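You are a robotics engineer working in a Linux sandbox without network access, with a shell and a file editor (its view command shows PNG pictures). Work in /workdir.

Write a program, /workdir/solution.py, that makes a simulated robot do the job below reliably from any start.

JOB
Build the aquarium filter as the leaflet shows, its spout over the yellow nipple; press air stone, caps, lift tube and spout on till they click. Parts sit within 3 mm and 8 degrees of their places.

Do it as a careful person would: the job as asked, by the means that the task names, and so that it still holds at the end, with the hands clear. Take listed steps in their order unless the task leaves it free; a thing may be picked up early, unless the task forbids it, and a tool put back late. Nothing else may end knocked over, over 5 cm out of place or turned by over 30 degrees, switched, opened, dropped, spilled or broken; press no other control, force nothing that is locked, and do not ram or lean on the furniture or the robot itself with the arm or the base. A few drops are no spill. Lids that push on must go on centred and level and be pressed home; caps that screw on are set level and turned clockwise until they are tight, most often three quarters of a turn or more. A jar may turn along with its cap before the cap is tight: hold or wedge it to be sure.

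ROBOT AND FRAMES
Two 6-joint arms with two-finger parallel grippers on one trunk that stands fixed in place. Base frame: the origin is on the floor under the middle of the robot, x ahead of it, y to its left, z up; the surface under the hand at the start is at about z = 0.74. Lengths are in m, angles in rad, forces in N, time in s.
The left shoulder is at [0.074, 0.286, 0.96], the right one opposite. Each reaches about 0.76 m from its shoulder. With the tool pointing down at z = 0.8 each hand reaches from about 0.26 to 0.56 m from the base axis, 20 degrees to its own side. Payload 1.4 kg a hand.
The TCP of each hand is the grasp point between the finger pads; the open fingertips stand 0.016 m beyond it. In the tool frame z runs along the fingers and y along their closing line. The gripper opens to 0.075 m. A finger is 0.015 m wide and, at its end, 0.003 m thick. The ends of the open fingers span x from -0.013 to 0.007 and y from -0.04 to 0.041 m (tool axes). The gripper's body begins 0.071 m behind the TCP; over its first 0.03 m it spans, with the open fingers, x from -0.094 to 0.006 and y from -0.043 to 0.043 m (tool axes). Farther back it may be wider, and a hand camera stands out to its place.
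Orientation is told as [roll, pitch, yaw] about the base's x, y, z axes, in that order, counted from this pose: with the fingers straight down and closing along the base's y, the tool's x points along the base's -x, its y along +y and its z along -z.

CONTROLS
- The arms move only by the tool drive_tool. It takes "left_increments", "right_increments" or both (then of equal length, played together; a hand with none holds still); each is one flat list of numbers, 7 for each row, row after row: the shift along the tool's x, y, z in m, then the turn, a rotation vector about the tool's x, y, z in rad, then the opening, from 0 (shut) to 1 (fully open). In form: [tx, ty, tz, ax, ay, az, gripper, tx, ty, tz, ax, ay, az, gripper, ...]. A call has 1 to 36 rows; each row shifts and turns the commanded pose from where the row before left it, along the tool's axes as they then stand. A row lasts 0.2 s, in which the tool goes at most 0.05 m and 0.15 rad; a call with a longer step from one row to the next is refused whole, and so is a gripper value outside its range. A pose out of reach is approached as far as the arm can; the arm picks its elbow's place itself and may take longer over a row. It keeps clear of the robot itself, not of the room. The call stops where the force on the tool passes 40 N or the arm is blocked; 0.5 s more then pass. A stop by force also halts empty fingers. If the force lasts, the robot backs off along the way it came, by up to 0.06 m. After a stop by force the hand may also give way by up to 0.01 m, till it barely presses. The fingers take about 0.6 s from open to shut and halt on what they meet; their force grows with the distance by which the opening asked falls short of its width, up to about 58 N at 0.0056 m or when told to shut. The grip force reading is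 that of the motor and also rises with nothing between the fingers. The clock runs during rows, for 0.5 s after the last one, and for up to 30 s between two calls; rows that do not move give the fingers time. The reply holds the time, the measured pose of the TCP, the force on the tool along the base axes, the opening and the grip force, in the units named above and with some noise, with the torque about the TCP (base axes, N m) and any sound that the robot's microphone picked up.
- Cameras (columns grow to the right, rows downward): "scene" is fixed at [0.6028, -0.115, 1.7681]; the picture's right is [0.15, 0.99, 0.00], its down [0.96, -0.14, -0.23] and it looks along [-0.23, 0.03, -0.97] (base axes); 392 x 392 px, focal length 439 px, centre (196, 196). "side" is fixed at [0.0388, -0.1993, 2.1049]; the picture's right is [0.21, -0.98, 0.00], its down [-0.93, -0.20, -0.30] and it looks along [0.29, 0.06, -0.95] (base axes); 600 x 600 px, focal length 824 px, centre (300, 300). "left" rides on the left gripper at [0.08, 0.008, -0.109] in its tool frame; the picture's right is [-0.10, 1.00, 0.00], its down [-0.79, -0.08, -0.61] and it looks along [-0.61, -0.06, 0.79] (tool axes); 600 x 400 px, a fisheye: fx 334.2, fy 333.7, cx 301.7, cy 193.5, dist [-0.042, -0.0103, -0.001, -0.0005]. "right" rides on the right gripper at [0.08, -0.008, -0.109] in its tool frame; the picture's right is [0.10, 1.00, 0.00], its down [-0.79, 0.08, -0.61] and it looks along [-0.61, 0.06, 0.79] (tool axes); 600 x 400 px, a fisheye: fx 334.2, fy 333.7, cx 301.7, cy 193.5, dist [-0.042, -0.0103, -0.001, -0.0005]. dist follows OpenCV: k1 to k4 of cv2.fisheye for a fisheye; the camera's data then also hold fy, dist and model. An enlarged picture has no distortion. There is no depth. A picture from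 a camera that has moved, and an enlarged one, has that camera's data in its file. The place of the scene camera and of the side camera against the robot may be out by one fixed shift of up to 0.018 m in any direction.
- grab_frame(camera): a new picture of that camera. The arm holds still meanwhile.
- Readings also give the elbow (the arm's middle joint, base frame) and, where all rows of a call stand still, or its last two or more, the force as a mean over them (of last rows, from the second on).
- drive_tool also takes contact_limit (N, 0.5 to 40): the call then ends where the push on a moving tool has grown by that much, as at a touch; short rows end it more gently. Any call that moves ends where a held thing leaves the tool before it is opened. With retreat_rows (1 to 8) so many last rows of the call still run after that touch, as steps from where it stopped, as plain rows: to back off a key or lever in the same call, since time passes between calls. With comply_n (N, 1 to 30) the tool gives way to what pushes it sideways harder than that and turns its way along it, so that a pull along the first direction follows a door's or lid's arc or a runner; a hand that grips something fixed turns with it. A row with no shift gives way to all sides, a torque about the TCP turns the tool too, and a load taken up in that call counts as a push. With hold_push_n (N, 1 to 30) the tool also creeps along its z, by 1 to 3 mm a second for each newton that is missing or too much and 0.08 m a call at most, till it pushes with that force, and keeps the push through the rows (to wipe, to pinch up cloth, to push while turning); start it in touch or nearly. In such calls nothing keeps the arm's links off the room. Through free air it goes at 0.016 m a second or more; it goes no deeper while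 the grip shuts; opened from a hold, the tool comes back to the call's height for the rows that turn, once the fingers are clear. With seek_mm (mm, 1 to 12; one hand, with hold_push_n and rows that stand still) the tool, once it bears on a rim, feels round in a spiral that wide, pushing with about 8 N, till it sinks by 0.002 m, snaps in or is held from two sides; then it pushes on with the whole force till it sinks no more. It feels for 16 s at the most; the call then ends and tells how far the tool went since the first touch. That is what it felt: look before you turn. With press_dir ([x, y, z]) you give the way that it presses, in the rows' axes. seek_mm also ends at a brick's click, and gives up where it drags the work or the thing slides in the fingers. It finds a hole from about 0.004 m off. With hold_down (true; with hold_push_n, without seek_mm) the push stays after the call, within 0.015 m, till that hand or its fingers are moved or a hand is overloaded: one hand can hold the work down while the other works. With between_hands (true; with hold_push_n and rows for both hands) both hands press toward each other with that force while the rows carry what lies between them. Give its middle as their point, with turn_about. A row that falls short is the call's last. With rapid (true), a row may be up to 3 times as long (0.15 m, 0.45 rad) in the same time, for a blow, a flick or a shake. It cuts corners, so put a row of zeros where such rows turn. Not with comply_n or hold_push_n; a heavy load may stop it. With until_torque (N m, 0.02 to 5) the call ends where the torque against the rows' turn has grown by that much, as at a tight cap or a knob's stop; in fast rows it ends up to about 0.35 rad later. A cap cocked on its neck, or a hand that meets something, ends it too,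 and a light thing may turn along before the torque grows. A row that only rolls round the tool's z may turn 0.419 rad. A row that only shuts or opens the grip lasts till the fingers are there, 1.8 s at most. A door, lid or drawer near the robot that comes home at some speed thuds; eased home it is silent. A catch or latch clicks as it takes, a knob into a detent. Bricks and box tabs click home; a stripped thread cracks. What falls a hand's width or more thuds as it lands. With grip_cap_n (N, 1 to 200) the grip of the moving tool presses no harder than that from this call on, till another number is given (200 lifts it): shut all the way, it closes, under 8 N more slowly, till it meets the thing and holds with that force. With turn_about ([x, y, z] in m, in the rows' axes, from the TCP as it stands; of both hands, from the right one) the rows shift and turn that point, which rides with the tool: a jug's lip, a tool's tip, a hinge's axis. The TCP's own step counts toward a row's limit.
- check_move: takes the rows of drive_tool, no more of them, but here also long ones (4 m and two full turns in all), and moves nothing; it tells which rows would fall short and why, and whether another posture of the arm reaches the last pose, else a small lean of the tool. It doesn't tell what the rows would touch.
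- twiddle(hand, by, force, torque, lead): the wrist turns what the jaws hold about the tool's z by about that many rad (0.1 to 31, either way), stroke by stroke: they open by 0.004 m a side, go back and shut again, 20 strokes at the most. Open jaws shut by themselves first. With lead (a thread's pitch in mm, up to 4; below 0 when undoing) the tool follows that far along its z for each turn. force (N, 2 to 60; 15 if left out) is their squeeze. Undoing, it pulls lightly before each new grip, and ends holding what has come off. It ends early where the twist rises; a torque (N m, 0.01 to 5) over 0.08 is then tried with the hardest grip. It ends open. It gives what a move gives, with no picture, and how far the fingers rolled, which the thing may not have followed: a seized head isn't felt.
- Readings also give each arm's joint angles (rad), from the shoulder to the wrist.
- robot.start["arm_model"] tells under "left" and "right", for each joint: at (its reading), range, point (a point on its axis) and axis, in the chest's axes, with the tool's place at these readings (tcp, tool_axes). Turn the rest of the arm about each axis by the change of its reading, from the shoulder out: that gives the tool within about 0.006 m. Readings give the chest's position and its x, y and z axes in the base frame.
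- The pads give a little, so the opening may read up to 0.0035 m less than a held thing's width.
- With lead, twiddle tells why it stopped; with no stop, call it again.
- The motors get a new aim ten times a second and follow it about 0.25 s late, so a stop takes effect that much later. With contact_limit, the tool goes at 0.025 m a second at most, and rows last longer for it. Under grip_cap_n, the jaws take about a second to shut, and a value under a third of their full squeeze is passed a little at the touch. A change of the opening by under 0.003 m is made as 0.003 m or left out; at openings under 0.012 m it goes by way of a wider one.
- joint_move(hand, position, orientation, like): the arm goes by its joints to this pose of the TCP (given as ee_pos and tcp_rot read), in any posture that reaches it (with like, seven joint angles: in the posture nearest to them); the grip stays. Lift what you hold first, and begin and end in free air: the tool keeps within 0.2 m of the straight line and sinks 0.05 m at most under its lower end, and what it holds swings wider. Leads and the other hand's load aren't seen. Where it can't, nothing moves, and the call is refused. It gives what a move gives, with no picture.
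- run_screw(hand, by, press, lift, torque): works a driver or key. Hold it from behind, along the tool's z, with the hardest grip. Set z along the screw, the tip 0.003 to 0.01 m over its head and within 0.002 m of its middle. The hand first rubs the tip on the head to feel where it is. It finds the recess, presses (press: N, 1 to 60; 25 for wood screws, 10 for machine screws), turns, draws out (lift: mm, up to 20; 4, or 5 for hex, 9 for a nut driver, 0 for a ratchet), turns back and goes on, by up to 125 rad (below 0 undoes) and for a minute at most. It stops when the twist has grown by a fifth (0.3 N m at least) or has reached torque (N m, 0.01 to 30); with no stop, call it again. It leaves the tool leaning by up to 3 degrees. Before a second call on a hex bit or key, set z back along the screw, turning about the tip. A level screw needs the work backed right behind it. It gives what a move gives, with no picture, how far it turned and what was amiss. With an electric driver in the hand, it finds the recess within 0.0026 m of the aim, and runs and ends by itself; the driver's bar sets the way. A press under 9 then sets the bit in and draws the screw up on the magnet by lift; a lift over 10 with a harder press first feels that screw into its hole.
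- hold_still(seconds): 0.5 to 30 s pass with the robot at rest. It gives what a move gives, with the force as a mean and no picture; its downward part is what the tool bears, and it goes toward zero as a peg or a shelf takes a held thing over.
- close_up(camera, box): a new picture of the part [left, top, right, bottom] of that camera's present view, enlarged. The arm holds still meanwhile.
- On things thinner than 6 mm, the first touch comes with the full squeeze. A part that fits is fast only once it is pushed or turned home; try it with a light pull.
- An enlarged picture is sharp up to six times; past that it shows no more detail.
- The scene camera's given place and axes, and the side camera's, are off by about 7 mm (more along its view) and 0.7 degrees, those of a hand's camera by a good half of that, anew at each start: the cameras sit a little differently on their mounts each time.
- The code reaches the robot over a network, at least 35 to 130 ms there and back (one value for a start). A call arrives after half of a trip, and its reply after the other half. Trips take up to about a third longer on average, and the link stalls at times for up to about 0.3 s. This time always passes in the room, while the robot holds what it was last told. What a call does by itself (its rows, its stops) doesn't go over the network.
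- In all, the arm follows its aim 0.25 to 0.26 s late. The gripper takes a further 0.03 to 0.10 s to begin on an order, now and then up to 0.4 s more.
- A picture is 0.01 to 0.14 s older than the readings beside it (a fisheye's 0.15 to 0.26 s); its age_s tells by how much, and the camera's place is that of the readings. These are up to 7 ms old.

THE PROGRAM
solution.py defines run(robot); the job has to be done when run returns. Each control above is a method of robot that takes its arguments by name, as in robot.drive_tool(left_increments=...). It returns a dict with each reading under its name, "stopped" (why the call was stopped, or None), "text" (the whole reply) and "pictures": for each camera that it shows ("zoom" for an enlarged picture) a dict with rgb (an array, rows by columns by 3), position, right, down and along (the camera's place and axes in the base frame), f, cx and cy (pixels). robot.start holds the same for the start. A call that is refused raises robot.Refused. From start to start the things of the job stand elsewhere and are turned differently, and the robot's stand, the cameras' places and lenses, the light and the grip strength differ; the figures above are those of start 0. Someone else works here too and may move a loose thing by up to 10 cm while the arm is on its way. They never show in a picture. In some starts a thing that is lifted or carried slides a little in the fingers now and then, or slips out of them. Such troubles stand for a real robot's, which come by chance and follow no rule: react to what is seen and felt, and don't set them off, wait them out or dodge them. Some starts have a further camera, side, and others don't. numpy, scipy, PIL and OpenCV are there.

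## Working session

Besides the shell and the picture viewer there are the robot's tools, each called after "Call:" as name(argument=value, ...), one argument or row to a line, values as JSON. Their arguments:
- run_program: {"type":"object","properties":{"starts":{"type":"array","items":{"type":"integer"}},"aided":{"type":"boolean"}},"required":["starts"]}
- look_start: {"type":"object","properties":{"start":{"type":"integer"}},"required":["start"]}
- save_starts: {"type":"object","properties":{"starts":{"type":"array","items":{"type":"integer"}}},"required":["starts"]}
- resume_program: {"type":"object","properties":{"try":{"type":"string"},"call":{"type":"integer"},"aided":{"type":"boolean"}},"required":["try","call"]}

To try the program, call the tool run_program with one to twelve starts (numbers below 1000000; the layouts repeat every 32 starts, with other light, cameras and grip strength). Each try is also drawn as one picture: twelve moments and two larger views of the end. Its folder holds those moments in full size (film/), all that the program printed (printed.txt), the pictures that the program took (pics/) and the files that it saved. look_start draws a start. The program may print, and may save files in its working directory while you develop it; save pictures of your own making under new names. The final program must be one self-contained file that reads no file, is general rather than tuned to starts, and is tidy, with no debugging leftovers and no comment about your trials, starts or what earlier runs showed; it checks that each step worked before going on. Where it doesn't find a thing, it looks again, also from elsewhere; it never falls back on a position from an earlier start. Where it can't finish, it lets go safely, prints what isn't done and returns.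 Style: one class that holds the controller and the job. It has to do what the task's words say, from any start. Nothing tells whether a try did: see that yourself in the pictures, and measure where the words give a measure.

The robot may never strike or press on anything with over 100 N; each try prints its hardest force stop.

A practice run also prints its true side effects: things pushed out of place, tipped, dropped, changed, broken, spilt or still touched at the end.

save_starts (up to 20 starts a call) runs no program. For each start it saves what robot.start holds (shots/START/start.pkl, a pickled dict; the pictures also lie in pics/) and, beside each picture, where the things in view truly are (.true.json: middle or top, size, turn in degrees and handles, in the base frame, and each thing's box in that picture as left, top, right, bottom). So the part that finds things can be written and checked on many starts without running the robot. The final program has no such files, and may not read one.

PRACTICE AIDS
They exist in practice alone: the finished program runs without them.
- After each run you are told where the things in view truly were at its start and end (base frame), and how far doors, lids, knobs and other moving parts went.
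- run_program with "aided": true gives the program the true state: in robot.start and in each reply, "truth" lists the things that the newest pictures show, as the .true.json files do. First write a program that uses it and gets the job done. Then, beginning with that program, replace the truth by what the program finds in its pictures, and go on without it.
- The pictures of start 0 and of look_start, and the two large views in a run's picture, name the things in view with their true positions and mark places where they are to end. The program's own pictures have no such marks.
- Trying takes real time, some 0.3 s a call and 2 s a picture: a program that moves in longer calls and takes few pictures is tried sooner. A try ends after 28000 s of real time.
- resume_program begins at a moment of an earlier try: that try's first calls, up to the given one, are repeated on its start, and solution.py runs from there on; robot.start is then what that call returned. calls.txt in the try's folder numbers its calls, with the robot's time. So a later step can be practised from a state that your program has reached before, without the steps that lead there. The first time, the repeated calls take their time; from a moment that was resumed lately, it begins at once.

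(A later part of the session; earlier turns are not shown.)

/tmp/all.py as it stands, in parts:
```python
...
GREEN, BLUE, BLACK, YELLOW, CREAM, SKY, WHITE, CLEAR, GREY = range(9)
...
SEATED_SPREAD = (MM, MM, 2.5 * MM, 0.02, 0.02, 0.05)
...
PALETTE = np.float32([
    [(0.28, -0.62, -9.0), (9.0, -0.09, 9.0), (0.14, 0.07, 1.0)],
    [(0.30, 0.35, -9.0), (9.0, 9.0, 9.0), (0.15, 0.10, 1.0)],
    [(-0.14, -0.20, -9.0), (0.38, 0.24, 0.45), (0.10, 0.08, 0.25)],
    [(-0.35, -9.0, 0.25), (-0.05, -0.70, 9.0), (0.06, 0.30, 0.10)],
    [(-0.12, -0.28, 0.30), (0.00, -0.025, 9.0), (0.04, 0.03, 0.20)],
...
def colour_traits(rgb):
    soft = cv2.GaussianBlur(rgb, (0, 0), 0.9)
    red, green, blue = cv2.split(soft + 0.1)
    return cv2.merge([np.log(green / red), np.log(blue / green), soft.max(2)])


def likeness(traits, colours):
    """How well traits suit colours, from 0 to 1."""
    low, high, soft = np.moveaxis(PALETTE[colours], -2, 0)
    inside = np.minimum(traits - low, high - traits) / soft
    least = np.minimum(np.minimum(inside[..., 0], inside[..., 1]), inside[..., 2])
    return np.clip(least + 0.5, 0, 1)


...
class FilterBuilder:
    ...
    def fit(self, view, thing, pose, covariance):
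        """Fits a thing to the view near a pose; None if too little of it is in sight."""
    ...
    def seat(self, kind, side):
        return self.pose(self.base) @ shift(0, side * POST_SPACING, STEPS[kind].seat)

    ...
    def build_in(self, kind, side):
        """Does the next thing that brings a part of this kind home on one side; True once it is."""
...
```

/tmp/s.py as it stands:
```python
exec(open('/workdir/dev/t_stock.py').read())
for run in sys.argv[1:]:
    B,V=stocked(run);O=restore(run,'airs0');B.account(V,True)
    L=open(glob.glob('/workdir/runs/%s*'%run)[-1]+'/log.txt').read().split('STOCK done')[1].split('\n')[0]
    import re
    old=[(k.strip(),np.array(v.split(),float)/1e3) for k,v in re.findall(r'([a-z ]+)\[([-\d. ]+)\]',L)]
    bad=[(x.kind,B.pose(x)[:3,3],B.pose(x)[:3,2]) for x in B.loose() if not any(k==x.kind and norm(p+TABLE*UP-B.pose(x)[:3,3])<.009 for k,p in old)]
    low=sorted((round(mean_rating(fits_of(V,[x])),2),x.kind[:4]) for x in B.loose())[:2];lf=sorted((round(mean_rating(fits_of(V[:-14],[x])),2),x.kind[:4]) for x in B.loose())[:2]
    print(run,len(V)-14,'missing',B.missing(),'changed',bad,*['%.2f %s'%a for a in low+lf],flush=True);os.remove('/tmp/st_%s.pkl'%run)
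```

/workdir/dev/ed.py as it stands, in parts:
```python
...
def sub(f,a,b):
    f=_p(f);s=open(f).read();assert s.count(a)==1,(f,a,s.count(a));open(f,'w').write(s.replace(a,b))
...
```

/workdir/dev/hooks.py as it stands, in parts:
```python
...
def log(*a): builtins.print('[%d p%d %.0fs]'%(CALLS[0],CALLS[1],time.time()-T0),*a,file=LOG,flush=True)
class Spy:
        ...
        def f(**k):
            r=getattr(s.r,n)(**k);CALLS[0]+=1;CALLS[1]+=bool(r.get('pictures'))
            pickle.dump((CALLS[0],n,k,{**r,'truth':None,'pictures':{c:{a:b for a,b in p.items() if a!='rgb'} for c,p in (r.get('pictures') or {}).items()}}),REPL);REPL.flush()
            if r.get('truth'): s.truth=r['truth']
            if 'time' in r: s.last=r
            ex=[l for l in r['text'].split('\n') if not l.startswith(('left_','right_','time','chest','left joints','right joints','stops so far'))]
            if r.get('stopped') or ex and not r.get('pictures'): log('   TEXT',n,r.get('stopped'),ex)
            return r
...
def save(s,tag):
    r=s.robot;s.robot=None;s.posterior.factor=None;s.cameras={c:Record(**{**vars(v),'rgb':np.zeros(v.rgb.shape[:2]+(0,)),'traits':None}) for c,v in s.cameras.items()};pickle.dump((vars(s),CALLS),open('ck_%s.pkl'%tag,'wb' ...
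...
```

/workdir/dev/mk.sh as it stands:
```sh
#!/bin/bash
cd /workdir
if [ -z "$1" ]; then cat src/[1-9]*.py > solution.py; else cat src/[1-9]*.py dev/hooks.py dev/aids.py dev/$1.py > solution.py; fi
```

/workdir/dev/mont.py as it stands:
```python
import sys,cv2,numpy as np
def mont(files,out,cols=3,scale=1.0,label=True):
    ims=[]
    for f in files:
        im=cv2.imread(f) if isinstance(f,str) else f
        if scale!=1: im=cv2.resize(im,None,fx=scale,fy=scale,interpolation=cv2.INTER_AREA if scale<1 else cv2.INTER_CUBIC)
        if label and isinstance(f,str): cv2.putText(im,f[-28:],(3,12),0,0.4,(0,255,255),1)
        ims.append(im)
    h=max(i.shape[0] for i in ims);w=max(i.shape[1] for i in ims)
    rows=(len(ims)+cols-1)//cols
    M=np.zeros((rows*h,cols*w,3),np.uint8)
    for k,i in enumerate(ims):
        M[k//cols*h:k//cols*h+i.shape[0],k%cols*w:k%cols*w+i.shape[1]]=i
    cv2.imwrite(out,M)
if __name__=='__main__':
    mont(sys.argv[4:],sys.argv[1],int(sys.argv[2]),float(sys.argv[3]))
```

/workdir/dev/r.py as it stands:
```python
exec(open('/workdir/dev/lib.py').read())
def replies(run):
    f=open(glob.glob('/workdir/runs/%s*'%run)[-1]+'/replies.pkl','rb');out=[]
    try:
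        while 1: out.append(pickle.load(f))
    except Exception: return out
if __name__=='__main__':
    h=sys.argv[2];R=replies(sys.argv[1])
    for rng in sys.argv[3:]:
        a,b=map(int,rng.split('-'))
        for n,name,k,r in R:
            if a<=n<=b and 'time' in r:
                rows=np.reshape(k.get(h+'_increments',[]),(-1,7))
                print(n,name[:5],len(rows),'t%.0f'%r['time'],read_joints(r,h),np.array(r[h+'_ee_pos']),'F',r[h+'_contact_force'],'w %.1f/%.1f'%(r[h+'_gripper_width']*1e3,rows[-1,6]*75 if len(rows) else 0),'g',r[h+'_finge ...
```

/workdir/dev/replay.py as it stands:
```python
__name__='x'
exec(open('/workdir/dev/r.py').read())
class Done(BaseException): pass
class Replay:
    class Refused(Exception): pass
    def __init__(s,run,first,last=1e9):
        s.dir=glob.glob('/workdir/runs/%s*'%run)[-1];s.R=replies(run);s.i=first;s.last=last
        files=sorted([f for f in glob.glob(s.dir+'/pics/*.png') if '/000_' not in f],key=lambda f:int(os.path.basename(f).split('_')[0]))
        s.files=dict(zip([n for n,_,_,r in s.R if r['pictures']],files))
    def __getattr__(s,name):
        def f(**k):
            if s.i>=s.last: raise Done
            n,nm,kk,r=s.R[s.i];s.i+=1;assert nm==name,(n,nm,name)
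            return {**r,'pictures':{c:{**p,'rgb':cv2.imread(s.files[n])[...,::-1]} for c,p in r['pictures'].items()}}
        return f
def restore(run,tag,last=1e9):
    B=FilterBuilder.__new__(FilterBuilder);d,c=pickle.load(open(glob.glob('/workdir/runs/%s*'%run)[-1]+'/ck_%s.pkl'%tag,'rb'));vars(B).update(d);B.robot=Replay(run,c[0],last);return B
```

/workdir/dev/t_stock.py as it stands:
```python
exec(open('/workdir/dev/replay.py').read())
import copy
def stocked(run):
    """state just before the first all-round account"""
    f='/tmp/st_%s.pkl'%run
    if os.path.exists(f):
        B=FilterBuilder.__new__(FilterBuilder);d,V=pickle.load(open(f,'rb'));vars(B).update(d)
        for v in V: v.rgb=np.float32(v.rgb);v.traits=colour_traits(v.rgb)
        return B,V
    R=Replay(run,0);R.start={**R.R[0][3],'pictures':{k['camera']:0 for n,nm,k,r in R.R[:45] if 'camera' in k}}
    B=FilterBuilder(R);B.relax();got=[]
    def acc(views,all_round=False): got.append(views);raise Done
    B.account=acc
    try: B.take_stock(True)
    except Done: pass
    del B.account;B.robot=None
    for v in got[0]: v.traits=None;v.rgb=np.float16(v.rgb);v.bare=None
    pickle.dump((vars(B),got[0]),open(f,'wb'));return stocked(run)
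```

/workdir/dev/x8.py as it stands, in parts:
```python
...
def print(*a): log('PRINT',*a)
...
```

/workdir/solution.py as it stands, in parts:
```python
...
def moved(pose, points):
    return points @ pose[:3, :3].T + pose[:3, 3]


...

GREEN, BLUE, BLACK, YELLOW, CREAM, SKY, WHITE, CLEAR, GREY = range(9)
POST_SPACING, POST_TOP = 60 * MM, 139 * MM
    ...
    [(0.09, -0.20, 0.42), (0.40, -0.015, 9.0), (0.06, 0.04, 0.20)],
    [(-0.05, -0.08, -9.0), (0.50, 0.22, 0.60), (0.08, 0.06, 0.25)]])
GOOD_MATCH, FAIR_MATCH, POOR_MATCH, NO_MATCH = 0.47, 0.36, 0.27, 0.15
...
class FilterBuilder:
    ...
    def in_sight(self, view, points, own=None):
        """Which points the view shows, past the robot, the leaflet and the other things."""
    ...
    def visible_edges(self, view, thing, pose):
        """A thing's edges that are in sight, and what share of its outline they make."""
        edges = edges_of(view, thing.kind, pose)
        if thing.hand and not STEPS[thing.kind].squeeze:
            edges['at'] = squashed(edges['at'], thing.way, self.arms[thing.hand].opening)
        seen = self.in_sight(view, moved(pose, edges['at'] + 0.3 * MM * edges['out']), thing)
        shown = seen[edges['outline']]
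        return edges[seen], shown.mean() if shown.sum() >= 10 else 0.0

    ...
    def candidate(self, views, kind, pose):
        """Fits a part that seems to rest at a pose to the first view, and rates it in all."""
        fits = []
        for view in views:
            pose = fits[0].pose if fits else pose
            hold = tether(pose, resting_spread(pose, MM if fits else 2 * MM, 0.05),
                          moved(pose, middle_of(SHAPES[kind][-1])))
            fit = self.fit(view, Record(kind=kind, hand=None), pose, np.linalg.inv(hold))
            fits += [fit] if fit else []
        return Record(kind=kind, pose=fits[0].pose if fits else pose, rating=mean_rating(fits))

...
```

```bash
cd /workdir && dev/mk.sh && python3 - <<'E'
import glob,os
from PIL import Image, ImageDraw
d='runs/031_start126'
calls=[l.split() for l in open(d+'/calls.txt')]
pc=[(int(c[0]),float(c[1]),c[3]) for c in calls if c[3] in('grab_frame','close_up')]
files=sorted([f for f in glob.glob(d+'/pics/*.png') if '/000_' not in f],key=lambda f:int(os.path.basename(f).split('_')[0]))
print(len(pc),len(files))
L=[(n,t,os.path.basename(f)) for (n,t,k),f in zip(pc,files)]
print(' '.join(f'{n}@{t:.0f}:{f[:-4]}' for n,t,f in L if 330<t<1500 and 'zoom' not in f))
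E
```

```text
495 495
184@346:211_left 195@362:223_left 210@378:238_left 212@384:241_left 215@394:244_left 217@401:246_left 225@414:255_left 227@420:257_left 230@430:261_left 236@439:267_scene 253@440:284_side 261@448:292_left 263@450:294_left 265@455:296_left 267@458:298_left 269@464:301_left 271@468:303_left 273@471:305_left 276@479:308_right 278@482:310_right 280@487:312_right 282@490:315_right 284@496:317_right 286@500:319_right 288@504:321_right 290@539:323_left 292@544:326_left 295@554:329_left 297@562:331_left 306@575:341_left 308@582:343_left 311@591:346_left 317@601:353_scene 334@603:370_side 342@608:378_left 344@611:380_left 346@616:382_left 348@620:384_left 350@625:386_left 352@630:388_left 354@634:391_left 357@642:394_right 359@645:396_right 361@650:398_right 363@654:400_right 365@660:402_right 367@665:404_right 369@669:407_right 371@704:409_left 373@712:412_left 375@714:414_left 377@722:416_left 385@735:424_left 387@741:427_left 389@744:429_left 395@757:435_scene 412@758:452_side 420@766:460_left 422@770:462_left 424@774:464_left 426@778:466_left 428@784:468_left 430@788:470_left 432@792:472_left 435@800:476_right 437@804:478_right 439@809:480_right 441@813:482_right 443@819:484_right 445@823:486_right 447@828:488_right 449@863:490_left 451@868:493_left 453@875:495_left 455@880:497_left 463@893:505_left 465@897:507_left 467@904:509_left 473@915:516_scene 490@916:533_side 498@923:541_left 500@926:543_left 502@931:545_left 504@935:547_left 506@941:549_left 508@945:551_left 510@949:553_left 513@957:556_right 515@961:558_right 517@966:561_right 519@969:563_right 521@976:565_right 523@980:567_right 525@984:569_right 527@1019:571_left 529@1027:574_left 531@1035:576_left 534@1073:580_right 545@1090:591_right 560@1109:606_right 562@1116:608_right 564@1119:610_right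 566@1127:612_right 575@1141:622_right 577@1148:624_right 579@1150:626_right 585@1162:632_scene 602@1164:649_side 610@1174:657_left 612@1178:659_left 614@1184:661_left 616@1189:663_left 618@1196:665_left 620@1202:667_left 622@1207:669_left 625@1216:672_right 627@1221:674_right 629@1227:677_right 631@1232:679_right 633@1239:681_right 635@1245:683_right 637@1250:685_right 639@1286:687_right 641@1292:690_right 643@1295:692_right 645@1304:694_right 654@1318:703_right 656@1326:705_right 658@1329:707_right 662@1338:711_scene 679@1339:728_side 687@1345:736_left 689@1349:738_left 691@1354:740_left 693@1359:742_left 695@1367:744_left 697@1373:746_left 699@1379:748_left 702@1388:751_right 704@1392:753_right 706@1398:755_right 708@1403:757_right 710@1411:760_right 712@1417:762_right 714@1423:764_right 716@1459:766_right 718@1468:768_right 720@1477:770_right 723@1492:774_left
```

```bash
cd /workdir && python3 - <<'E'
from PIL import Image, ImageDraw
d='runs/031_start126/pics/'
names='238_left 241_left 244_left 255_left 257_left 261_left 571_left 574_left 576_left'.split()
out=Image.new('RGB',(1800,1200))
for i,n in enumerate(names):
    im=Image.open(d+n+'.png').convert('RGB'); ImageDraw.Draw(im).text((4,4),n,fill=(255,0,255)); out.paste(im,(i%3*600,i//3*400))
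out.save('pics/r126.png')
E
```

```text
(no output)
```

View /workdir/pics/r126.png

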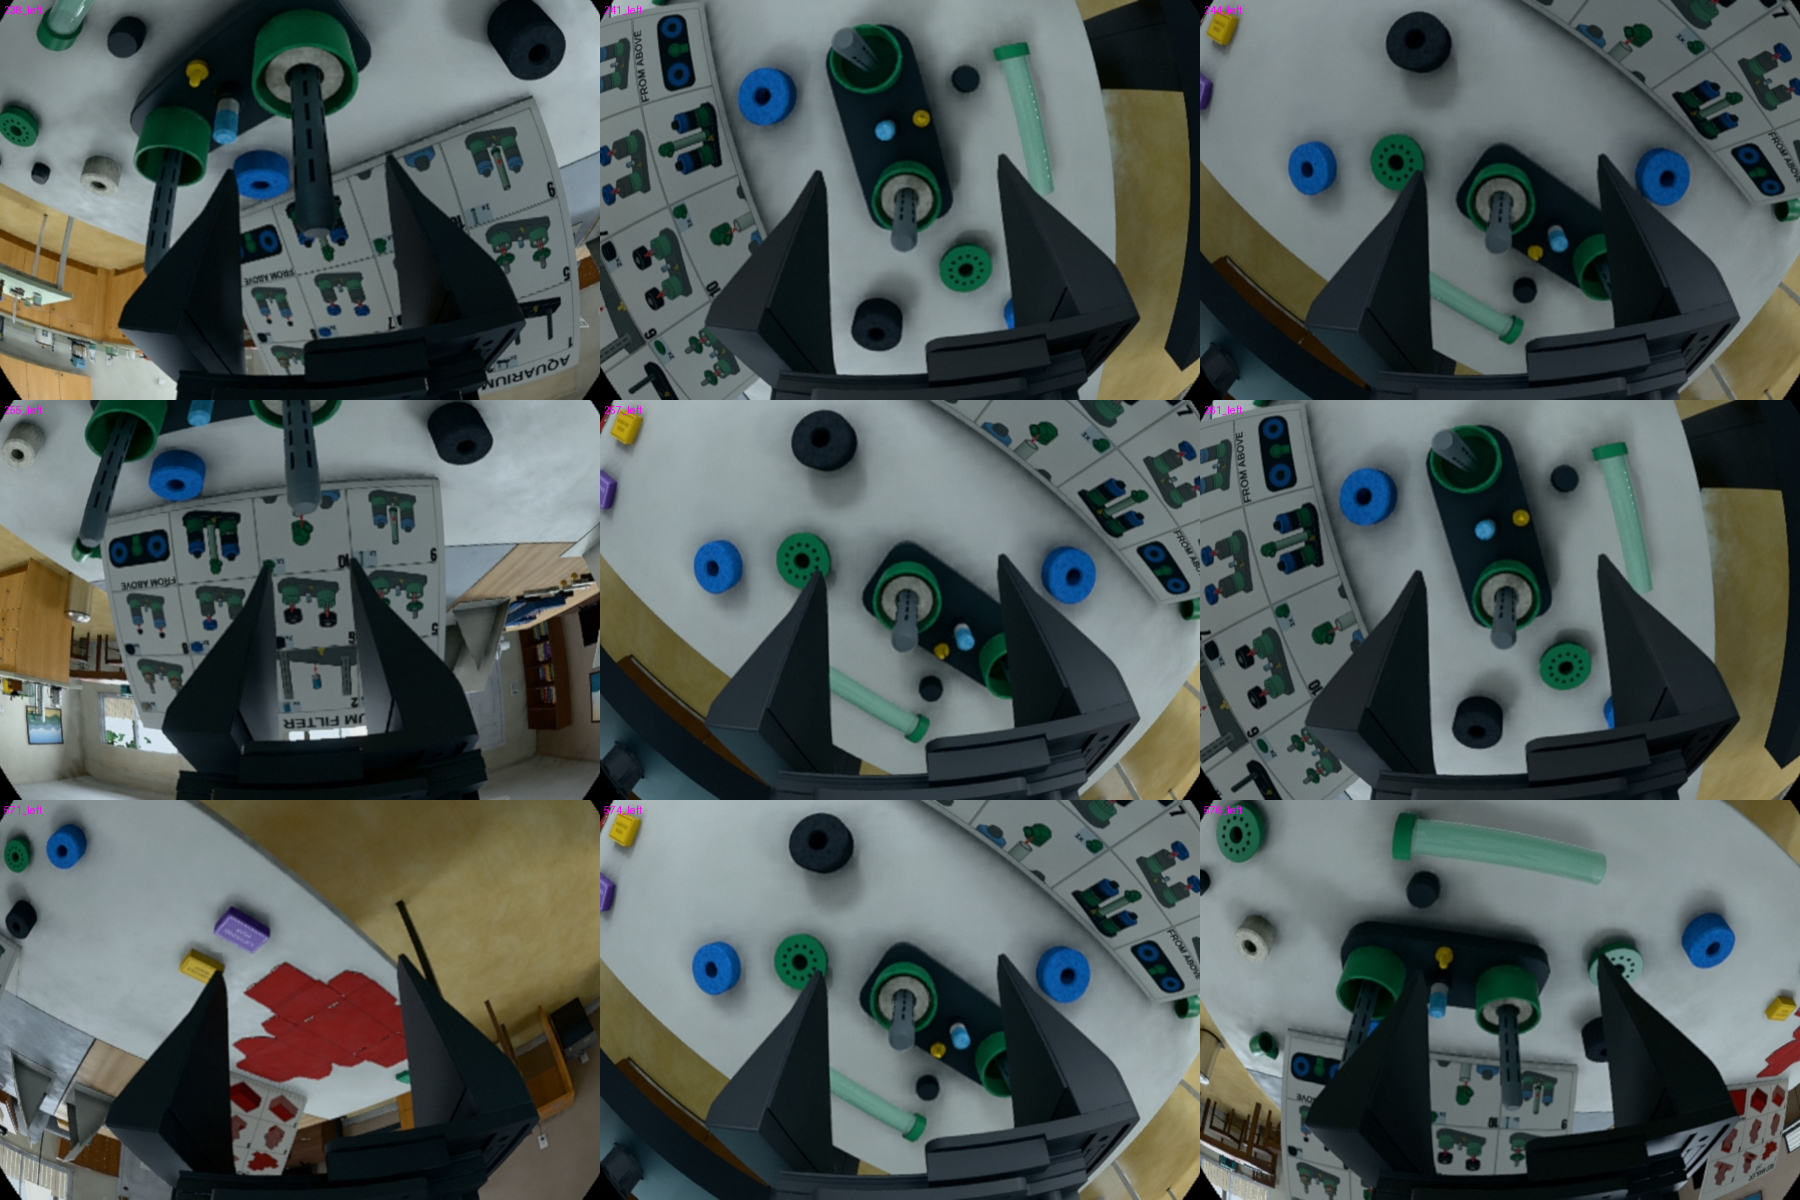

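```bash
cd /workdir && cat dev/lib.py | head -40; cat > /tmp/c.py <<'E'
exec(open('/workdir/dev/t_stock.py').read())
B,V=stocked('032_start126')
np.set_printoptions(precision=3,suppress=True)
print({c:v.white for c,v in B.cameras.items()})
d='/workdir/runs/031_start126/pics/'
for n,pts in {'238_left':[(275,75),(300,57),(338,75),(90,170)],'241_left':[(285,200),(305,180),(326,200)],'244_left':[(283,198),(300,181),(320,200)],'576_left':[(290,212),(308,201),(325,213),(48,135)]}.items():
    T=colour_traits(np.float32(cv2.imread(d+n+'.png')[...,::-1])/B.cameras['left'].white)
    print(n,[(T[y,x].round(3).tolist(),round(float(likeness(T[y,x],CREAM)),2),round(float(likeness(T[y,x],WHITE)),2)) for x,y in pts])
E
python3 /tmp/c.py; for r in runs/030_* runs/029_* runs/027_*; do echo -n "${r#runs/} "; grep -B4 "INSPECT ring" $r/log.txt | grep -o "+ring:[0-9.]*/[0-9]*%\|INSPECT ring.*" | sed 's/INSPECT ring.*\] /|/' | tr '\n' ' '; echo; done
```

```text
import glob,pickle,sys,time,json,os
for _f in sorted(glob.glob('/workdir/src/[1-9]*.py')): pass
_src=''.join(open(_f).read() for _f in sorted(glob.glob('/workdir/src/[1-9]*.py')))
open('/tmp/all.py','w').write(_src)
exec(compile(_src,'/tmp/all.py','exec'))
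sys.path.append('/workdir/dev')
from mont import mont
np.set_printoptions(precision=3,suppress=True,linewidth=190)
exec(open('/workdir/dev/aids.py').read())
{'scene': array([142.605, 153.125, 157.504], dtype=float32), 'side': array([126.835, 136.832, 139.06 ], dtype=float32), 'left': array([147.582, 160.918, 162.016], dtype=float32), 'right': array([150.046, 163.634, 166.488], dtype=float32)}
238_left [([-0.006000000052154064, -0.057999998331069946, 0.5659999847412109], 0.65, 0.73), ([-0.003000000026077032, -0.0430000014603138, 0.7279999852180481], 0.58, 1.0), ([0.004999999888241291, -0.04500000178813934, 0.6629999876022339], 0.38, 1.0), ([0.01600000075995922, -0.08900000154972076, 0.4699999988079071], 0.11, 0.11)]
241_left [([0.003000000026077032, -0.04699999839067459, 0.703000009059906], 0.44, 0.96), ([-0.0020000000949949026, -0.05000000074505806, 0.6209999918937683], 0.55, 0.91), ([-0.00800000037997961, -0.04399999976158142, 0.7419999837875366], 0.7, 1.0)]
244_left [([-0.0, -0.0560000017285347, 0.5249999761581421], 0.51, 0.79), ([0.007000000216066837, -0.05999999865889549, 0.492000013589859], 0.33, 0.7), ([0.0010000000474974513, -0.041999999433755875, 0.5789999961853027], 0.48, 1.0)]
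576_left [([-0.004999999888241291, -0.03999999910593033, 0.652999997138977], 0.62, 1.0), ([0.014000000432133675, -0.050999999046325684, 0.5429999828338623], 0.14, 0.87), ([-0.0020000000949949026, -0.03999999910593033, 0.5910000205039978], 0.55, 1.0), ([-0.03099999949336052, -0.04600000008940697, 1.0], 1.0, 0.98)]
030_start113 |True |True 
030_start114 |True |True 
030_start115 |True |True 
030_start116 |True |True 
030_start117 |True |True 
030_start118 +ring:0.45/36% +ring:0.35/55% +ring:0.36/56% |True +ring:0.44/40% +ring:0.36/56% +ring:0.33/60% +ring:0.32/59% |True 
030_start119 |True |True 
030_start121 |True |True 
030_start122 |True |True 
030_start123 |True |True 
030_start124 |True |True 
030_start135 |True |True 
029_start100 |True |True 
029_start101 |True |True 
029_start102 +ring:0.47/35% |True +ring:0.36/34% +ring:0.47/30% +ring:0.25/49% +ring:0.33/62% +ring:0.29/31% |True 
029_start103 
029_start104 |True |True 
029_start105 +ring:0.45/40% +ring:0.43/56% +ring:0.49/57% |True |True 
029_start106 |True |True 
029_start108 |True |True 
029_start111 |True |True 
029_start112 |True |True 
029_start174 |True |True 
029_start99 |True |True 
027_start107 |True |True 
027_start109 |True |True 
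027_start110 |True |True 
027_start120 |True |True 
027_start142 |True |True 
027_start92 |True |True 
027_start93 |True |True 
027_start94 |True |True 
027_start95 |True +ring:0.49/40% |True 
027_start96 |True |True 
027_start97 |True |True 
027_start98 |True |True 
```

```bash
cd /workdir && python3 - <<'E'
import glob,re,collections
low=collections.defaultdict(list);tot=collections.Counter()
for r in sorted(glob.glob('runs/0[23][079]_*')):
    L=open(r+'/log.txt').read().split('\n')
    for i,l in enumerate(L):
        m=re.search(r'INSPECT ([a-z ]+) (-?\d) (\[.*\]) (\w+)',l)
        if not m: continue
        k=m[1];tot[k]+=1;j=i-1;S=[]
        while ' look ' in L[j] or 'TEXT' in L[j]:
            if ' look ' in L[j]: S.append(re.findall(r'\+%s:([\d.]+)'%k[:4],L[j]))
            j-=1
        if len(S)>2 or m[4]!='True': low[k].append((r[5:].replace('_start',':'),m[2],S[::-1],m[4]))
for k in tot:
    print(k,tot[k],len(low[k]))
    for x in low[k]: print('    ',x)
E
cat src/35_job.py | head -70; sed -n 1,75p src/50_estimate.py
```

```text
air stone 49 13
     ('027:92', '0', [[]], 'False')
     ('027:94', '0', [[]], 'False')
     ('027:97', '0', [[]], 'False')
     ('027:98', '0', [[]], 'False')
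     ('029:102', '0', [[]], 'False')
     ('029:103', '0', [[]], 'False')
     ('029:112', '0', [[]], 'False')
     ('029:99', '0', [[]], 'False')
     ('030:113', '0', [[]], 'False')
     ('030:116', '0', [[]], 'False')
     ('030:123', '0', [[]], 'False')
     ('030:124', '0', [[]], 'False')
     ('030:135', '0', [[]], 'False')
cup 71 1
     ('029:103', '1', [[], ['0.20'], ['0.05']], 'False')
ring 70 4
     ('029:102', '-1', [['0.36', '0.47'], ['0.25', '0.33'], ['0.29']], 'True')
     ('029:105', '1', [['0.45'], ['0.43'], ['0.49']], 'True')
     ('030:118', '1', [['0.45'], ['0.35'], ['0.36']], 'True')
     ('030:118', '-1', [['0.44'], ['0.36', '0.33'], ['0.32']], 'True')
lid 70 0
black sponge 70 0
blue sponge 71 1
     ('030:118', '-1', [['0.28'], ['0.29'], ['0.21']], 'False')
cap 74 5
     ('027:142', '-1', [['0.46', '0.21'], ['0.45']], 'False')
     ('029:100', '-1', [['0.38', '0.24'], []], 'False')
     ('030:116', '1', [[]], 'False')
     ('030:122', '1', [[]], 'False')
     ('030:122', '-1', [['0.31'], ['0.24'], []], 'False')
lift tube 60 26
     ('027:107', '0', [[]], 'False')
     ('027:109', '0', [[]], 'False')
     ('027:120', '0', [['0.40'], []], 'False')
     ('027:142', '0', [['0.43']], 'False')
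     ('027:142', '0', [[]], 'False')
     ('027:93', '0', [['0.43'], []], 'False')
     ('027:95', '0', [[]], 'False')
     ('027:96', '0', [['0.50']], 'False')
     ('027:97', '0', [['0.50']], 'False')
     ('027:98', '0', [[]], 'False')
     ('029:100', '0', [[]], 'False')
     ('029:101', '0', [[]], 'False')
     ('029:102', '0', [['0.52']], 'False')
     ('029:105', '0', [[]], 'False')
     ('029:108', '0', [[]], 'False')
     ('029:112', '0', [[]], 'False')
     ('029:174', '0', [[]], 'False')
     ('029:174', '0', [[]], 'False')
     ('029:99', '0', [[]], 'False')
     ('030:115', '0', [[]], 'False')
     ('030:116', '0', [[]], 'False')
     ('030:117', '0', [['0.33'], []], 'False')
     ('030:118', '0', [[]], 'False')
     ('030:119', '0', [[], []], 'False')
     ('030:122', '0', [[]], 'False')
     ('030:123', '0', [[]], 'False')
spout 42 8
     ('027:94', '0', [[]], 'False')
     ('027:96', '0', [[]], 'False')
     ('027:98', '0', [[]], 'False')
     ('029:104', '0', [[]], 'False')
     ('029:108', '0', [[]], 'False')
     ('030:116', '0', [[]], 'False')
     ('030:122', '0', [[]], 'False')
     ('030:123', '0', [[]], 'False')
# ---------------------------------------------------------------- the leaflet's steps

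def step_of(sides, seat, entry, holds, squeeze, clicks=False):
    """In mm: the height of the part's foot when seated and when it first meets what it goes
    on, and the (height, width) pairs at which it can be held.

    A part may slide the last of its way down a post by itself. A sponge has to do so from the
    post's tip on, as the grip narrows its hole.
    """
    falls = [0] if clicks else range(0, 60, 4) if squeeze else [entry - seat - 4.5]
    return Record(sides=sides, seat=seat * MM, entry=entry * MM, depth=(entry - seat) * MM,
                  holds=np.array(holds) * MM, falls=np.array(falls) * MM, squeeze=squeeze,
                  clicks=clicks)


MIDDLE, POSTS = (0,), (1, -1)
STEPS = {
    'air stone': step_of(MIDDLE, 35, 42.4, [(20, 14), (14, 14)], 30, clicks=True),
    'cup': step_of(POSTS, 22, 139, [(26, 56)], 20),
    'ring': step_of(POSTS, 26, 139, [(17, 46)], 20),
    'lid': step_of(POSTS, 52, 139, [(10, 56)], 20),
    'black sponge': step_of(POSTS, 66, 139, [(23, 56)], None),
    'blue sponge': step_of(POSTS, 101, 139, [(15, 56)], None),
    'cap': step_of(POSTS, 127.6, 139, [(8.5, 26.4)], 30, clicks=True),
    'lift tube': step_of(MIDDLE, 22.5, 63.5, [(128, 25), (100, 25), (65, 25), (30, 25)], 40,
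                         clicks=True),
    'spout': step_of(MIDDLE, 154, 167.5, [(26, 32.4)], 40, clicks=True),
}
SKIN = {kind: surface(shape, 6 * MM) for kind, shape in SHAPES.items()}
HEIGHT = {kind: skin[:, 2].max() for kind, skin in SKIN.items()}

# The leaflet's stand from the middle of its foot, and the darkest figures on its slanting page:
# how far up and to the left each is, and half its height and width.
STAND = np.array([(x, y, z) for x, z in ((0, 0), (0.154, 0.267), (0.165, 0.267), (0.165, 0))
                  for y in (-0.21, 0.21)])
PAGE = np.array([(0.5, 0, 0.866), (0, 1, 0)])
FIGURES = MM * np.array([(206, 152, 12, 34), (230, -31, 10, 10), (222, -71, 10, 10),
                         (155, 70, 9, 10), (147, 31, 9, 10), (178, -190, 8, 8), (40, 151, 22, 24),
                         (56, 50, 12, 10), (47, -51, 26, 30), (50, -151, 18, 44)])
SPINS = np.array([frame(rz(angle)) for angle in np.radians(np.arange(0, 360, 15))])
COLLAR_AT_OTHER_END = frame(rx(np.pi), 2 * middle_of(SHAPES['air stone'][-1]))
LEANING = 0.7
HOVER = 0.045
SQUASH = 4 * MM
FULL_PRESS = 34
ATTEMPTS = 12
SEATED_SPREAD = (MM, MM, 2.5 * MM, 0.02, 0.02, 0.05)
GAPES = (18 * MM, 10 * MM)
GRIP_TILTS = np.radians([*range(0, 360, 6), -51, -52.5, -55.5, -57])
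GRIP_DEPTHS = {0: 0.0, 6: 0.15, 10: 0.4, 12.5: 0.7, 14.5: 1.1, 16.5: 2.0}


def pinches_of(kind):
    """Where the pads can take a part: a frame whose y is their closing line, a width and a cost."""
    pinches = [(shift(0, 0, height), width, 0.3 * i)
               for i, (height, width) in enumerate(STEPS[kind].holds)]
    square = (np.pi / 2, -np.pi / 2)
    if kind == 'spout':
        middle, width, _ = pinches[0]
        pinches += [(middle @ frame(rz(angle)), width, 0) for angle in (0.5, -0.5, np.pi)]
        for angle in square:
            pinches += [(middle @ frame(rz(angle), (-9.8 * MM, 0, 0)), 52 * MM, 0.3),
                        (middle @ frame(rx(angle), (-27 * MM, 0, 0)), 20.8 * MM, 1.2),
                        (frame(rz(angle), (0, 0, 6 * MM)), width, 1)]
    if kind in ('air stone', 'spout'):
        pinches += [(frame(rx(angle), HEIGHT[kind] / 2 * UP), HEIGHT[kind], 1) for angle in square]
    return pinches


def grips_of(kind):
class FilterBuilder:
    """The controller and the job."""

    def __init__(self, robot):
        self.robot = robot
        self.values, self.sightings = np.zeros(0), []
        self.prior = self.posterior = Record(values=self.values, weight=np.zeros((0, 0)))
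        self.errors = {
            camera: self.unknown(np.diag((ARM_SPREAD if camera in SIDE else CAMERA_SPREAD) ** -2))
            for camera in {*robot.start['pictures'], *SIDE}}
        self.fixed_cameras = sorted(set(self.errors) - set(SIDE))
        self.arms = {hand: Record(aim=read_joints(robot.start, hand), order=WIDEST, slack=None,
                                  heading=np.zeros(6), push=0.0,
                                  lag=np.array([FRICTION_LAG, -FRICTION_LAG])) for hand in SIDE}
        self.cameras, self.registered = {}, set()
        self.things, self.placed, self.mishaps = [], {}, []
        self.base, self.leaflet = Record(kind='base'), None
        self.clicks = self.thuds = 0
        self.note(robot.start)

    # ------------------------------------------------------------ the estimate

    def unknown(self, weight):
        """Adds unknowns that are expected to be zero with this weight; returns their index."""
        zeros = np.zeros(len(weight))
        self.values = np.append(self.values, zeros)
        self.prior, self.posterior = (
            Record(values=np.append(known.values, zeros), weight=block_diag(known.weight, weight),
                   factor=None) for known in (self.prior, self.posterior))
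        return np.arange(len(self.values) - len(weight), len(self.values))

    def arm_mount(self, hand):
        return shift(*ROOT[hand]) @ twist(self.values[self.errors[hand][:6]]) @ shift(*-ROOT[hand])

    def stance(self, hand):
        """What decides an arm's true pose just now."""
        arm = self.arms[hand]
        if arm.slack is None:
            arm.slack = self.unknown(np.eye(6) / (0.0012 + 0.01 * max(1 - arm.q[2], 0)) ** 2)
        causes = error_causes(hand, arm.q, arm.heading, arm.push)
        return Record(hand=hand, q=arm.q + causes @ USUAL_ERRORS, values=None,
                      causes=np.hstack([causes, np.eye(6)]),
                      index=np.append(self.errors[hand][:30], arm.slack))

    def true_tool(self, stance):
        """The tool's true pose in a stance, and how it moves with each unknown."""
        if stance.values is not self.values:
            q = stance.q + stance.causes @ self.values[stance.index[6:]]
            tool, axes, points = chain(stance.hand, q)
            mount = self.arm_mount(stance.hand)
            joints = adjoint(mount) @ np.hstack([np.cross(points, axes), axes]).T
            root = adjoint(shift(*ROOT[stance.hand])) @ twist_slope(self.values[stance.index[:6]])
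            stance.slope = np.hstack([root, joints @ stance.causes])
            stance.pose, stance.values = mount @ tool, self.values
        return stance.pose, stance.slope, stance.index

    def locate(self, link, carrier=None):
        """The pose of a camera or a part: in the room, on a hand in some stance, or on the base."""
        pose = link.pose @ twist(self.values[link.index])
        own = adjoint(link.pose) @ twist_slope(self.values[link.index])
        if carrier is None:
            return pose, own, link.index
        outer, slope, index = (self.true_tool if hasattr(carrier, 'hand') else self.locate)(carrier)
        return outer @ pose, np.hstack([slope, adjoint(outer) @ own]), np.append(index, link.index)

    def relation(self, camera, part):
        """A part's pose in a camera's frame, and its own twist for each unknown that moves it."""
        camera, camera_slope, camera_index = self.locate(*camera)
        part, part_slope, part_index = self.locate(*part)
        slope = adjoint(inverse(part)) @ np.hstack([part_slope, -camera_slope])
        return inverse(camera) @ part, slope, np.append(part_index, camera_index)

    def misfit(self, sighting):
        seen, slope, index = self.relation(sighting.camera, sighting.part)
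        fit = sighting.fit
```

```bash
cd /workdir && cat > dev/t_ring.py <<'E'
exec(open('/workdir/dev/replay.py').read())
OLD=PALETTE[CREAM].copy()
ALT=[OLD,np.float32([(-0.12,-0.28,0.30),(0.10,0.02,9),(0.08,0.05,0.2)]),np.float32([(-0.14,-0.30,0.28),(0.20,0.03,9),(0.10,0.05,0.2)])]
for run in sys.argv[1:]:
  for tag,side in (('ring1',1),('ring-1',-1)):
    B=restore(run,tag);old=B.look;out=[]
    def look(camera,points=None):
        v=old(camera,points);t=B.placed.get(('ring',side))
        if t:
            for s in (side,-side) if len([k for k in B.placed if k[0]=='ring'])==1 else (side,):
                row=[]
                for P in ALT:
                    PALETTE[CREAM]=P;f=B.fit(v,t,B.seat('ring',s),np.diag(SEATED_SPREAD)**2);row.append('%.2f'%f.match if f else '-')
                PALETTE[CREAM]=OLD
                if f: out.append(('full ' if s==side else 'EMPTY ')+'/'.join(row))
        return v
    B.look=look
    try: r=B.build_in('ring',side)
    except (AssertionError,RuntimeError) as e: r=repr(e)[:40]
    print(run,side,r,out,flush=True)
E
(timeout 560 python3 dev/t_ring.py 030_start118 029_start102 030_start113 030_start114 030_start115 030_start116 029_start100 > /tmp/a.txt 2>&1 &
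timeout 560 python3 dev/t_ring.py 029_start105 027_start95 030_start119 030_start121 030_start122 030_start123 030_start124 030_start135 > /tmp/b.txt 2>&1; wait); cat /tmp/a.txt /tmp/b.txt
```

```text
030_start118 1 True ['full 0.45/0.76/0.76', 'EMPTY 0.10/0.24/0.27', 'full 0.36/0.63/0.63', 'EMPTY 0.14/0.14/0.14', 'full 0.36/0.59/0.60']
030_start118 -1 True ['full 0.44/0.74/0.75', 'full 0.37/0.65/0.65', 'full 0.30/0.57/0.58']
029_start102 1 True ['full 0.46/0.80/0.80']
029_start102 -1 True ['full 0.35/0.75/0.76', 'full 0.25/0.66/0.66', 'full 0.28/0.85/0.85']
030_start113 1 True ['full 0.72/0.76/0.76']
030_start113 -1 True ['full 0.70/0.80/0.80']
030_start114 1 True ['full 0.57/0.77/0.78']
030_start114 -1 True ['full 0.66/0.77/0.77']
030_start115 1 True ['full 0.59/0.82/0.82']
030_start115 -1 True ['full 0.61/0.78/0.79']
030_start116 1 True ['full 0.61/0.73/0.74', 'EMPTY 0.09/0.11/0.16']
030_start116 -1 True ['full 0.58/0.83/0.83']
029_start100 1 True ['full 0.62/0.73/0.73', 'EMPTY 0.09/0.27/0.30']
029_start100 -1 True ['full 0.64/0.81/0.81']
029_start105 1 True ['full 0.45/0.73/0.74', 'full 0.43/0.57/0.58', 'EMPTY 0.14/0.14/0.14', 'full 0.48/0.61/0.61']
029_start105 -1 RuntimeError('the ring is not where it w []
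027_start95 1 True ['full 0.56/0.73/0.74', 'EMPTY 0.07/0.25/0.28']
027_start95 -1 True ['full 0.48/0.70/0.70']
030_start119 1 True ['full 0.59/0.73/0.75']
030_start119 -1 True ['full 0.57/0.77/0.77']
030_start121 1 True ['full 0.65/0.73/0.73']
030_start121 -1 True ['full 0.65/0.71/0.71']
030_start122 1 True ['full 0.55/0.80/0.80']
030_start122 -1 True []
030_start123 1 True ['full 0.59/0.81/0.81']
030_start123 -1 True ['full 0.60/0.76/0.76']
030_start124 1 True ['full 0.60/0.82/0.83']
030_start124 -1 True ['full 0.57/0.70/0.70']
030_start135 1 True ['full 0.60/0.84/0.84']
030_start135 -1 True ['full 0.60/0.77/0.78']
```

```bash
cd /workdir && python3 - <<'E'
exec(open('/workdir/dev/ed.py').read())
import inspect;print(open('/workdir/dev/ed.py').read())
E
grep -n "visible_edges\|\.built\|built=" src/*.py
```

```text
def _p(f): return f if '/' in f else '/workdir/src/%s.py'%f
def sub(f,a,b):
    f=_p(f);s=open(f).read();assert s.count(a)==1,(f,a,s.count(a));open(f,'w').write(s.replace(a,b))
def between(f,a,b,new):
    f=_p(f);s=open(f).read();i=s.index(a);j=s.index(b,i) if b else len(s);open(f,'w').write(s[:i]+new+s[j:])

src/50_estimate.py:111:        return thing.link, self.base.link if thing.built else None
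src/50_estimate.py:116:    def expect(self, thing, pose, spread, hand=None, built=False):
src/50_estimate.py:122:        thing.hand, thing.built = hand, built
src/50_estimate.py:140:        return [thing for thing in self.others(self.base) if not thing.built]
src/50_estimate.py:143:        return [thing for thing in self.things if thing.built or thing is self.base]
src/55_look.py:94:    def visible_edges(self, view, thing, pose):
src/55_look.py:107:            edges = np.append(edges, moved_edges(pose, self.visible_edges(view, thing, pose)[0]))
src/55_look.py:112:        edges, share = self.visible_edges(view, thing, pose)
src/70_work.py:52:            self.expect(thing, pose, spread, thing.hand, thing.built)
src/80_build.py:105:        self.expect(thing, raised(self.seat(thing.kind, side), height), SEATED_SPREAD, built=True)
```

```bash
cd /workdir && python3 - <<'E'
exec(open('/workdir/dev/ed.py').read())
sub('30_parts','CLEAR, GREY = range(9)','CLEAR, GREY, CREAM_AMID_GREEN = range(10)')
sub('40_vision',"""(0.50, 0.22, 0.60), (0.08, 0.06, 0.25)]])""","""(0.50, 0.22, 0.60), (0.08, 0.06, 0.25)],
    [(-0.13, -0.28, 0.30), (0.10, 0.00, 9.0), (0.08, 0.05, 0.20)]])""")
sub('55_look',"""        seen = self.in_sight(view, moved(pose, edges['at'] + 0.3""","""        if thing.built and thing.kind == 'ring':
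            edges['colour'] = CREAM_AMID_GREEN
        seen = self.in_sight(view, moved(pose, edges['at'] + 0.3""")
sub('57_find',"""        fits = []
        for view in views:
            pose = fits""","""        part, fits = Record(kind=kind, hand=None, built=False), []
        for view in views:
            pose = fits""")
sub('57_find',"self.fit(view, Record(kind=kind, hand=None), pose,","self.fit(view, part, pose,")
s=open('dev/t_ring.py').read().replace('PALETTE[CREAM]','PALETTE[CREAM_AMID_GREEN]').replace("OLD=PALETTE[CREAM_AMID_GREEN].copy()","OLD=PALETTE[CREAM].copy();NEW=PALETTE[CREAM_AMID_GREEN].copy();PALETTE[CREAM_AMID_GREEN]=OLD").replace("for run in sys","ALT=[OLD,NEW]\nfor run in sys")
open('/tmp/t_ring2.py','w').write(s)
E
dev/mk.sh; awk 'length>100' solution.py | wc -l; python3 dev/lint.py; diff old/solution_final1.py solution.py
(timeout 500 python3 /tmp/t_ring2.py 030_start118 029_start102 030_start116 > /tmp/a.txt 2>&1 &
timeout 500 python3 /tmp/t_ring2.py 029_start105 027_start95 029_start100 > /tmp/b.txt 2>&1; wait); cat /tmp/a.txt /tmp/b.txt
```

```text
0
unused method __init__
unused fn run
300c300
< GREEN, BLUE, BLACK, YELLOW, CREAM, SKY, WHITE, CLEAR, GREY = range(9)
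---
> GREEN, BLUE, BLACK, YELLOW, CREAM, SKY, WHITE, CLEAR, GREY, CREAM_AMID_GREEN = range(10)
687c687,688
<     [(-0.05, -0.08, -9.0), (0.50, 0.22, 0.60), (0.08, 0.06, 0.25)]])
---
>     [(-0.05, -0.08, -9.0), (0.50, 0.22, 0.60), (0.08, 0.06, 0.25)],
>     [(-0.13, -0.28, 0.30), (0.10, 0.00, 9.0), (0.08, 0.05, 0.20)]])
1176a1178,1179
>         if thing.built and thing.kind == 'ring':
>             edges['colour'] = CREAM_AMID_GREEN
1265c1268
<         fits = []
---
>         part, fits = Record(kind=kind, hand=None, built=False), []
1270c1273
<             fit = self.fit(view, Record(kind=kind, hand=None), pose, np.linalg.inv(hold))
---
>             fit = self.fit(view, part, pose, np.linalg.inv(hold))
030_start118 1 True ['full 0.45/0.75', 'EMPTY 0.10/0.20', 'full 0.36/0.62', 'EMPTY 0.14/0.14', 'full 0.36/0.59']
030_start118 -1 True ['full 0.44/0.74', 'full 0.37/0.65', 'full 0.30/0.57']
029_start102 1 True ['full 0.46/0.80']
029_start102 -1 True ['full 0.35/0.75', 'full 0.25/0.65', 'full 0.28/0.84']
030_start116 1 True ['full 0.61/0.73', 'EMPTY 0.09/0.11']
030_start116 -1 True ['full 0.58/0.83']
029_start105 1 True ['full 0.45/0.73', 'full 0.43/0.56', 'EMPTY 0.14/0.14', 'full 0.48/0.60']
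029_start105 -1 RuntimeError('the ring is not where it w []
027_start95 1 True ['full 0.56/0.73', 'EMPTY 0.07/0.22']
027_start95 -1 True ['full 0.48/0.70']
029_start100 1 True ['full 0.62/0.73', 'EMPTY 0.09/0.23']
029_start100 -1 True ['full 0.64/0.81']
```

```bash
cd /workdir && cp solution.py old/solution_final2.py && rm -rf old/src_033 && cp -r src old/src_033 && df -h . | tail -1
```

```text
/dev/vda        252G   11G   71G  14% /
```

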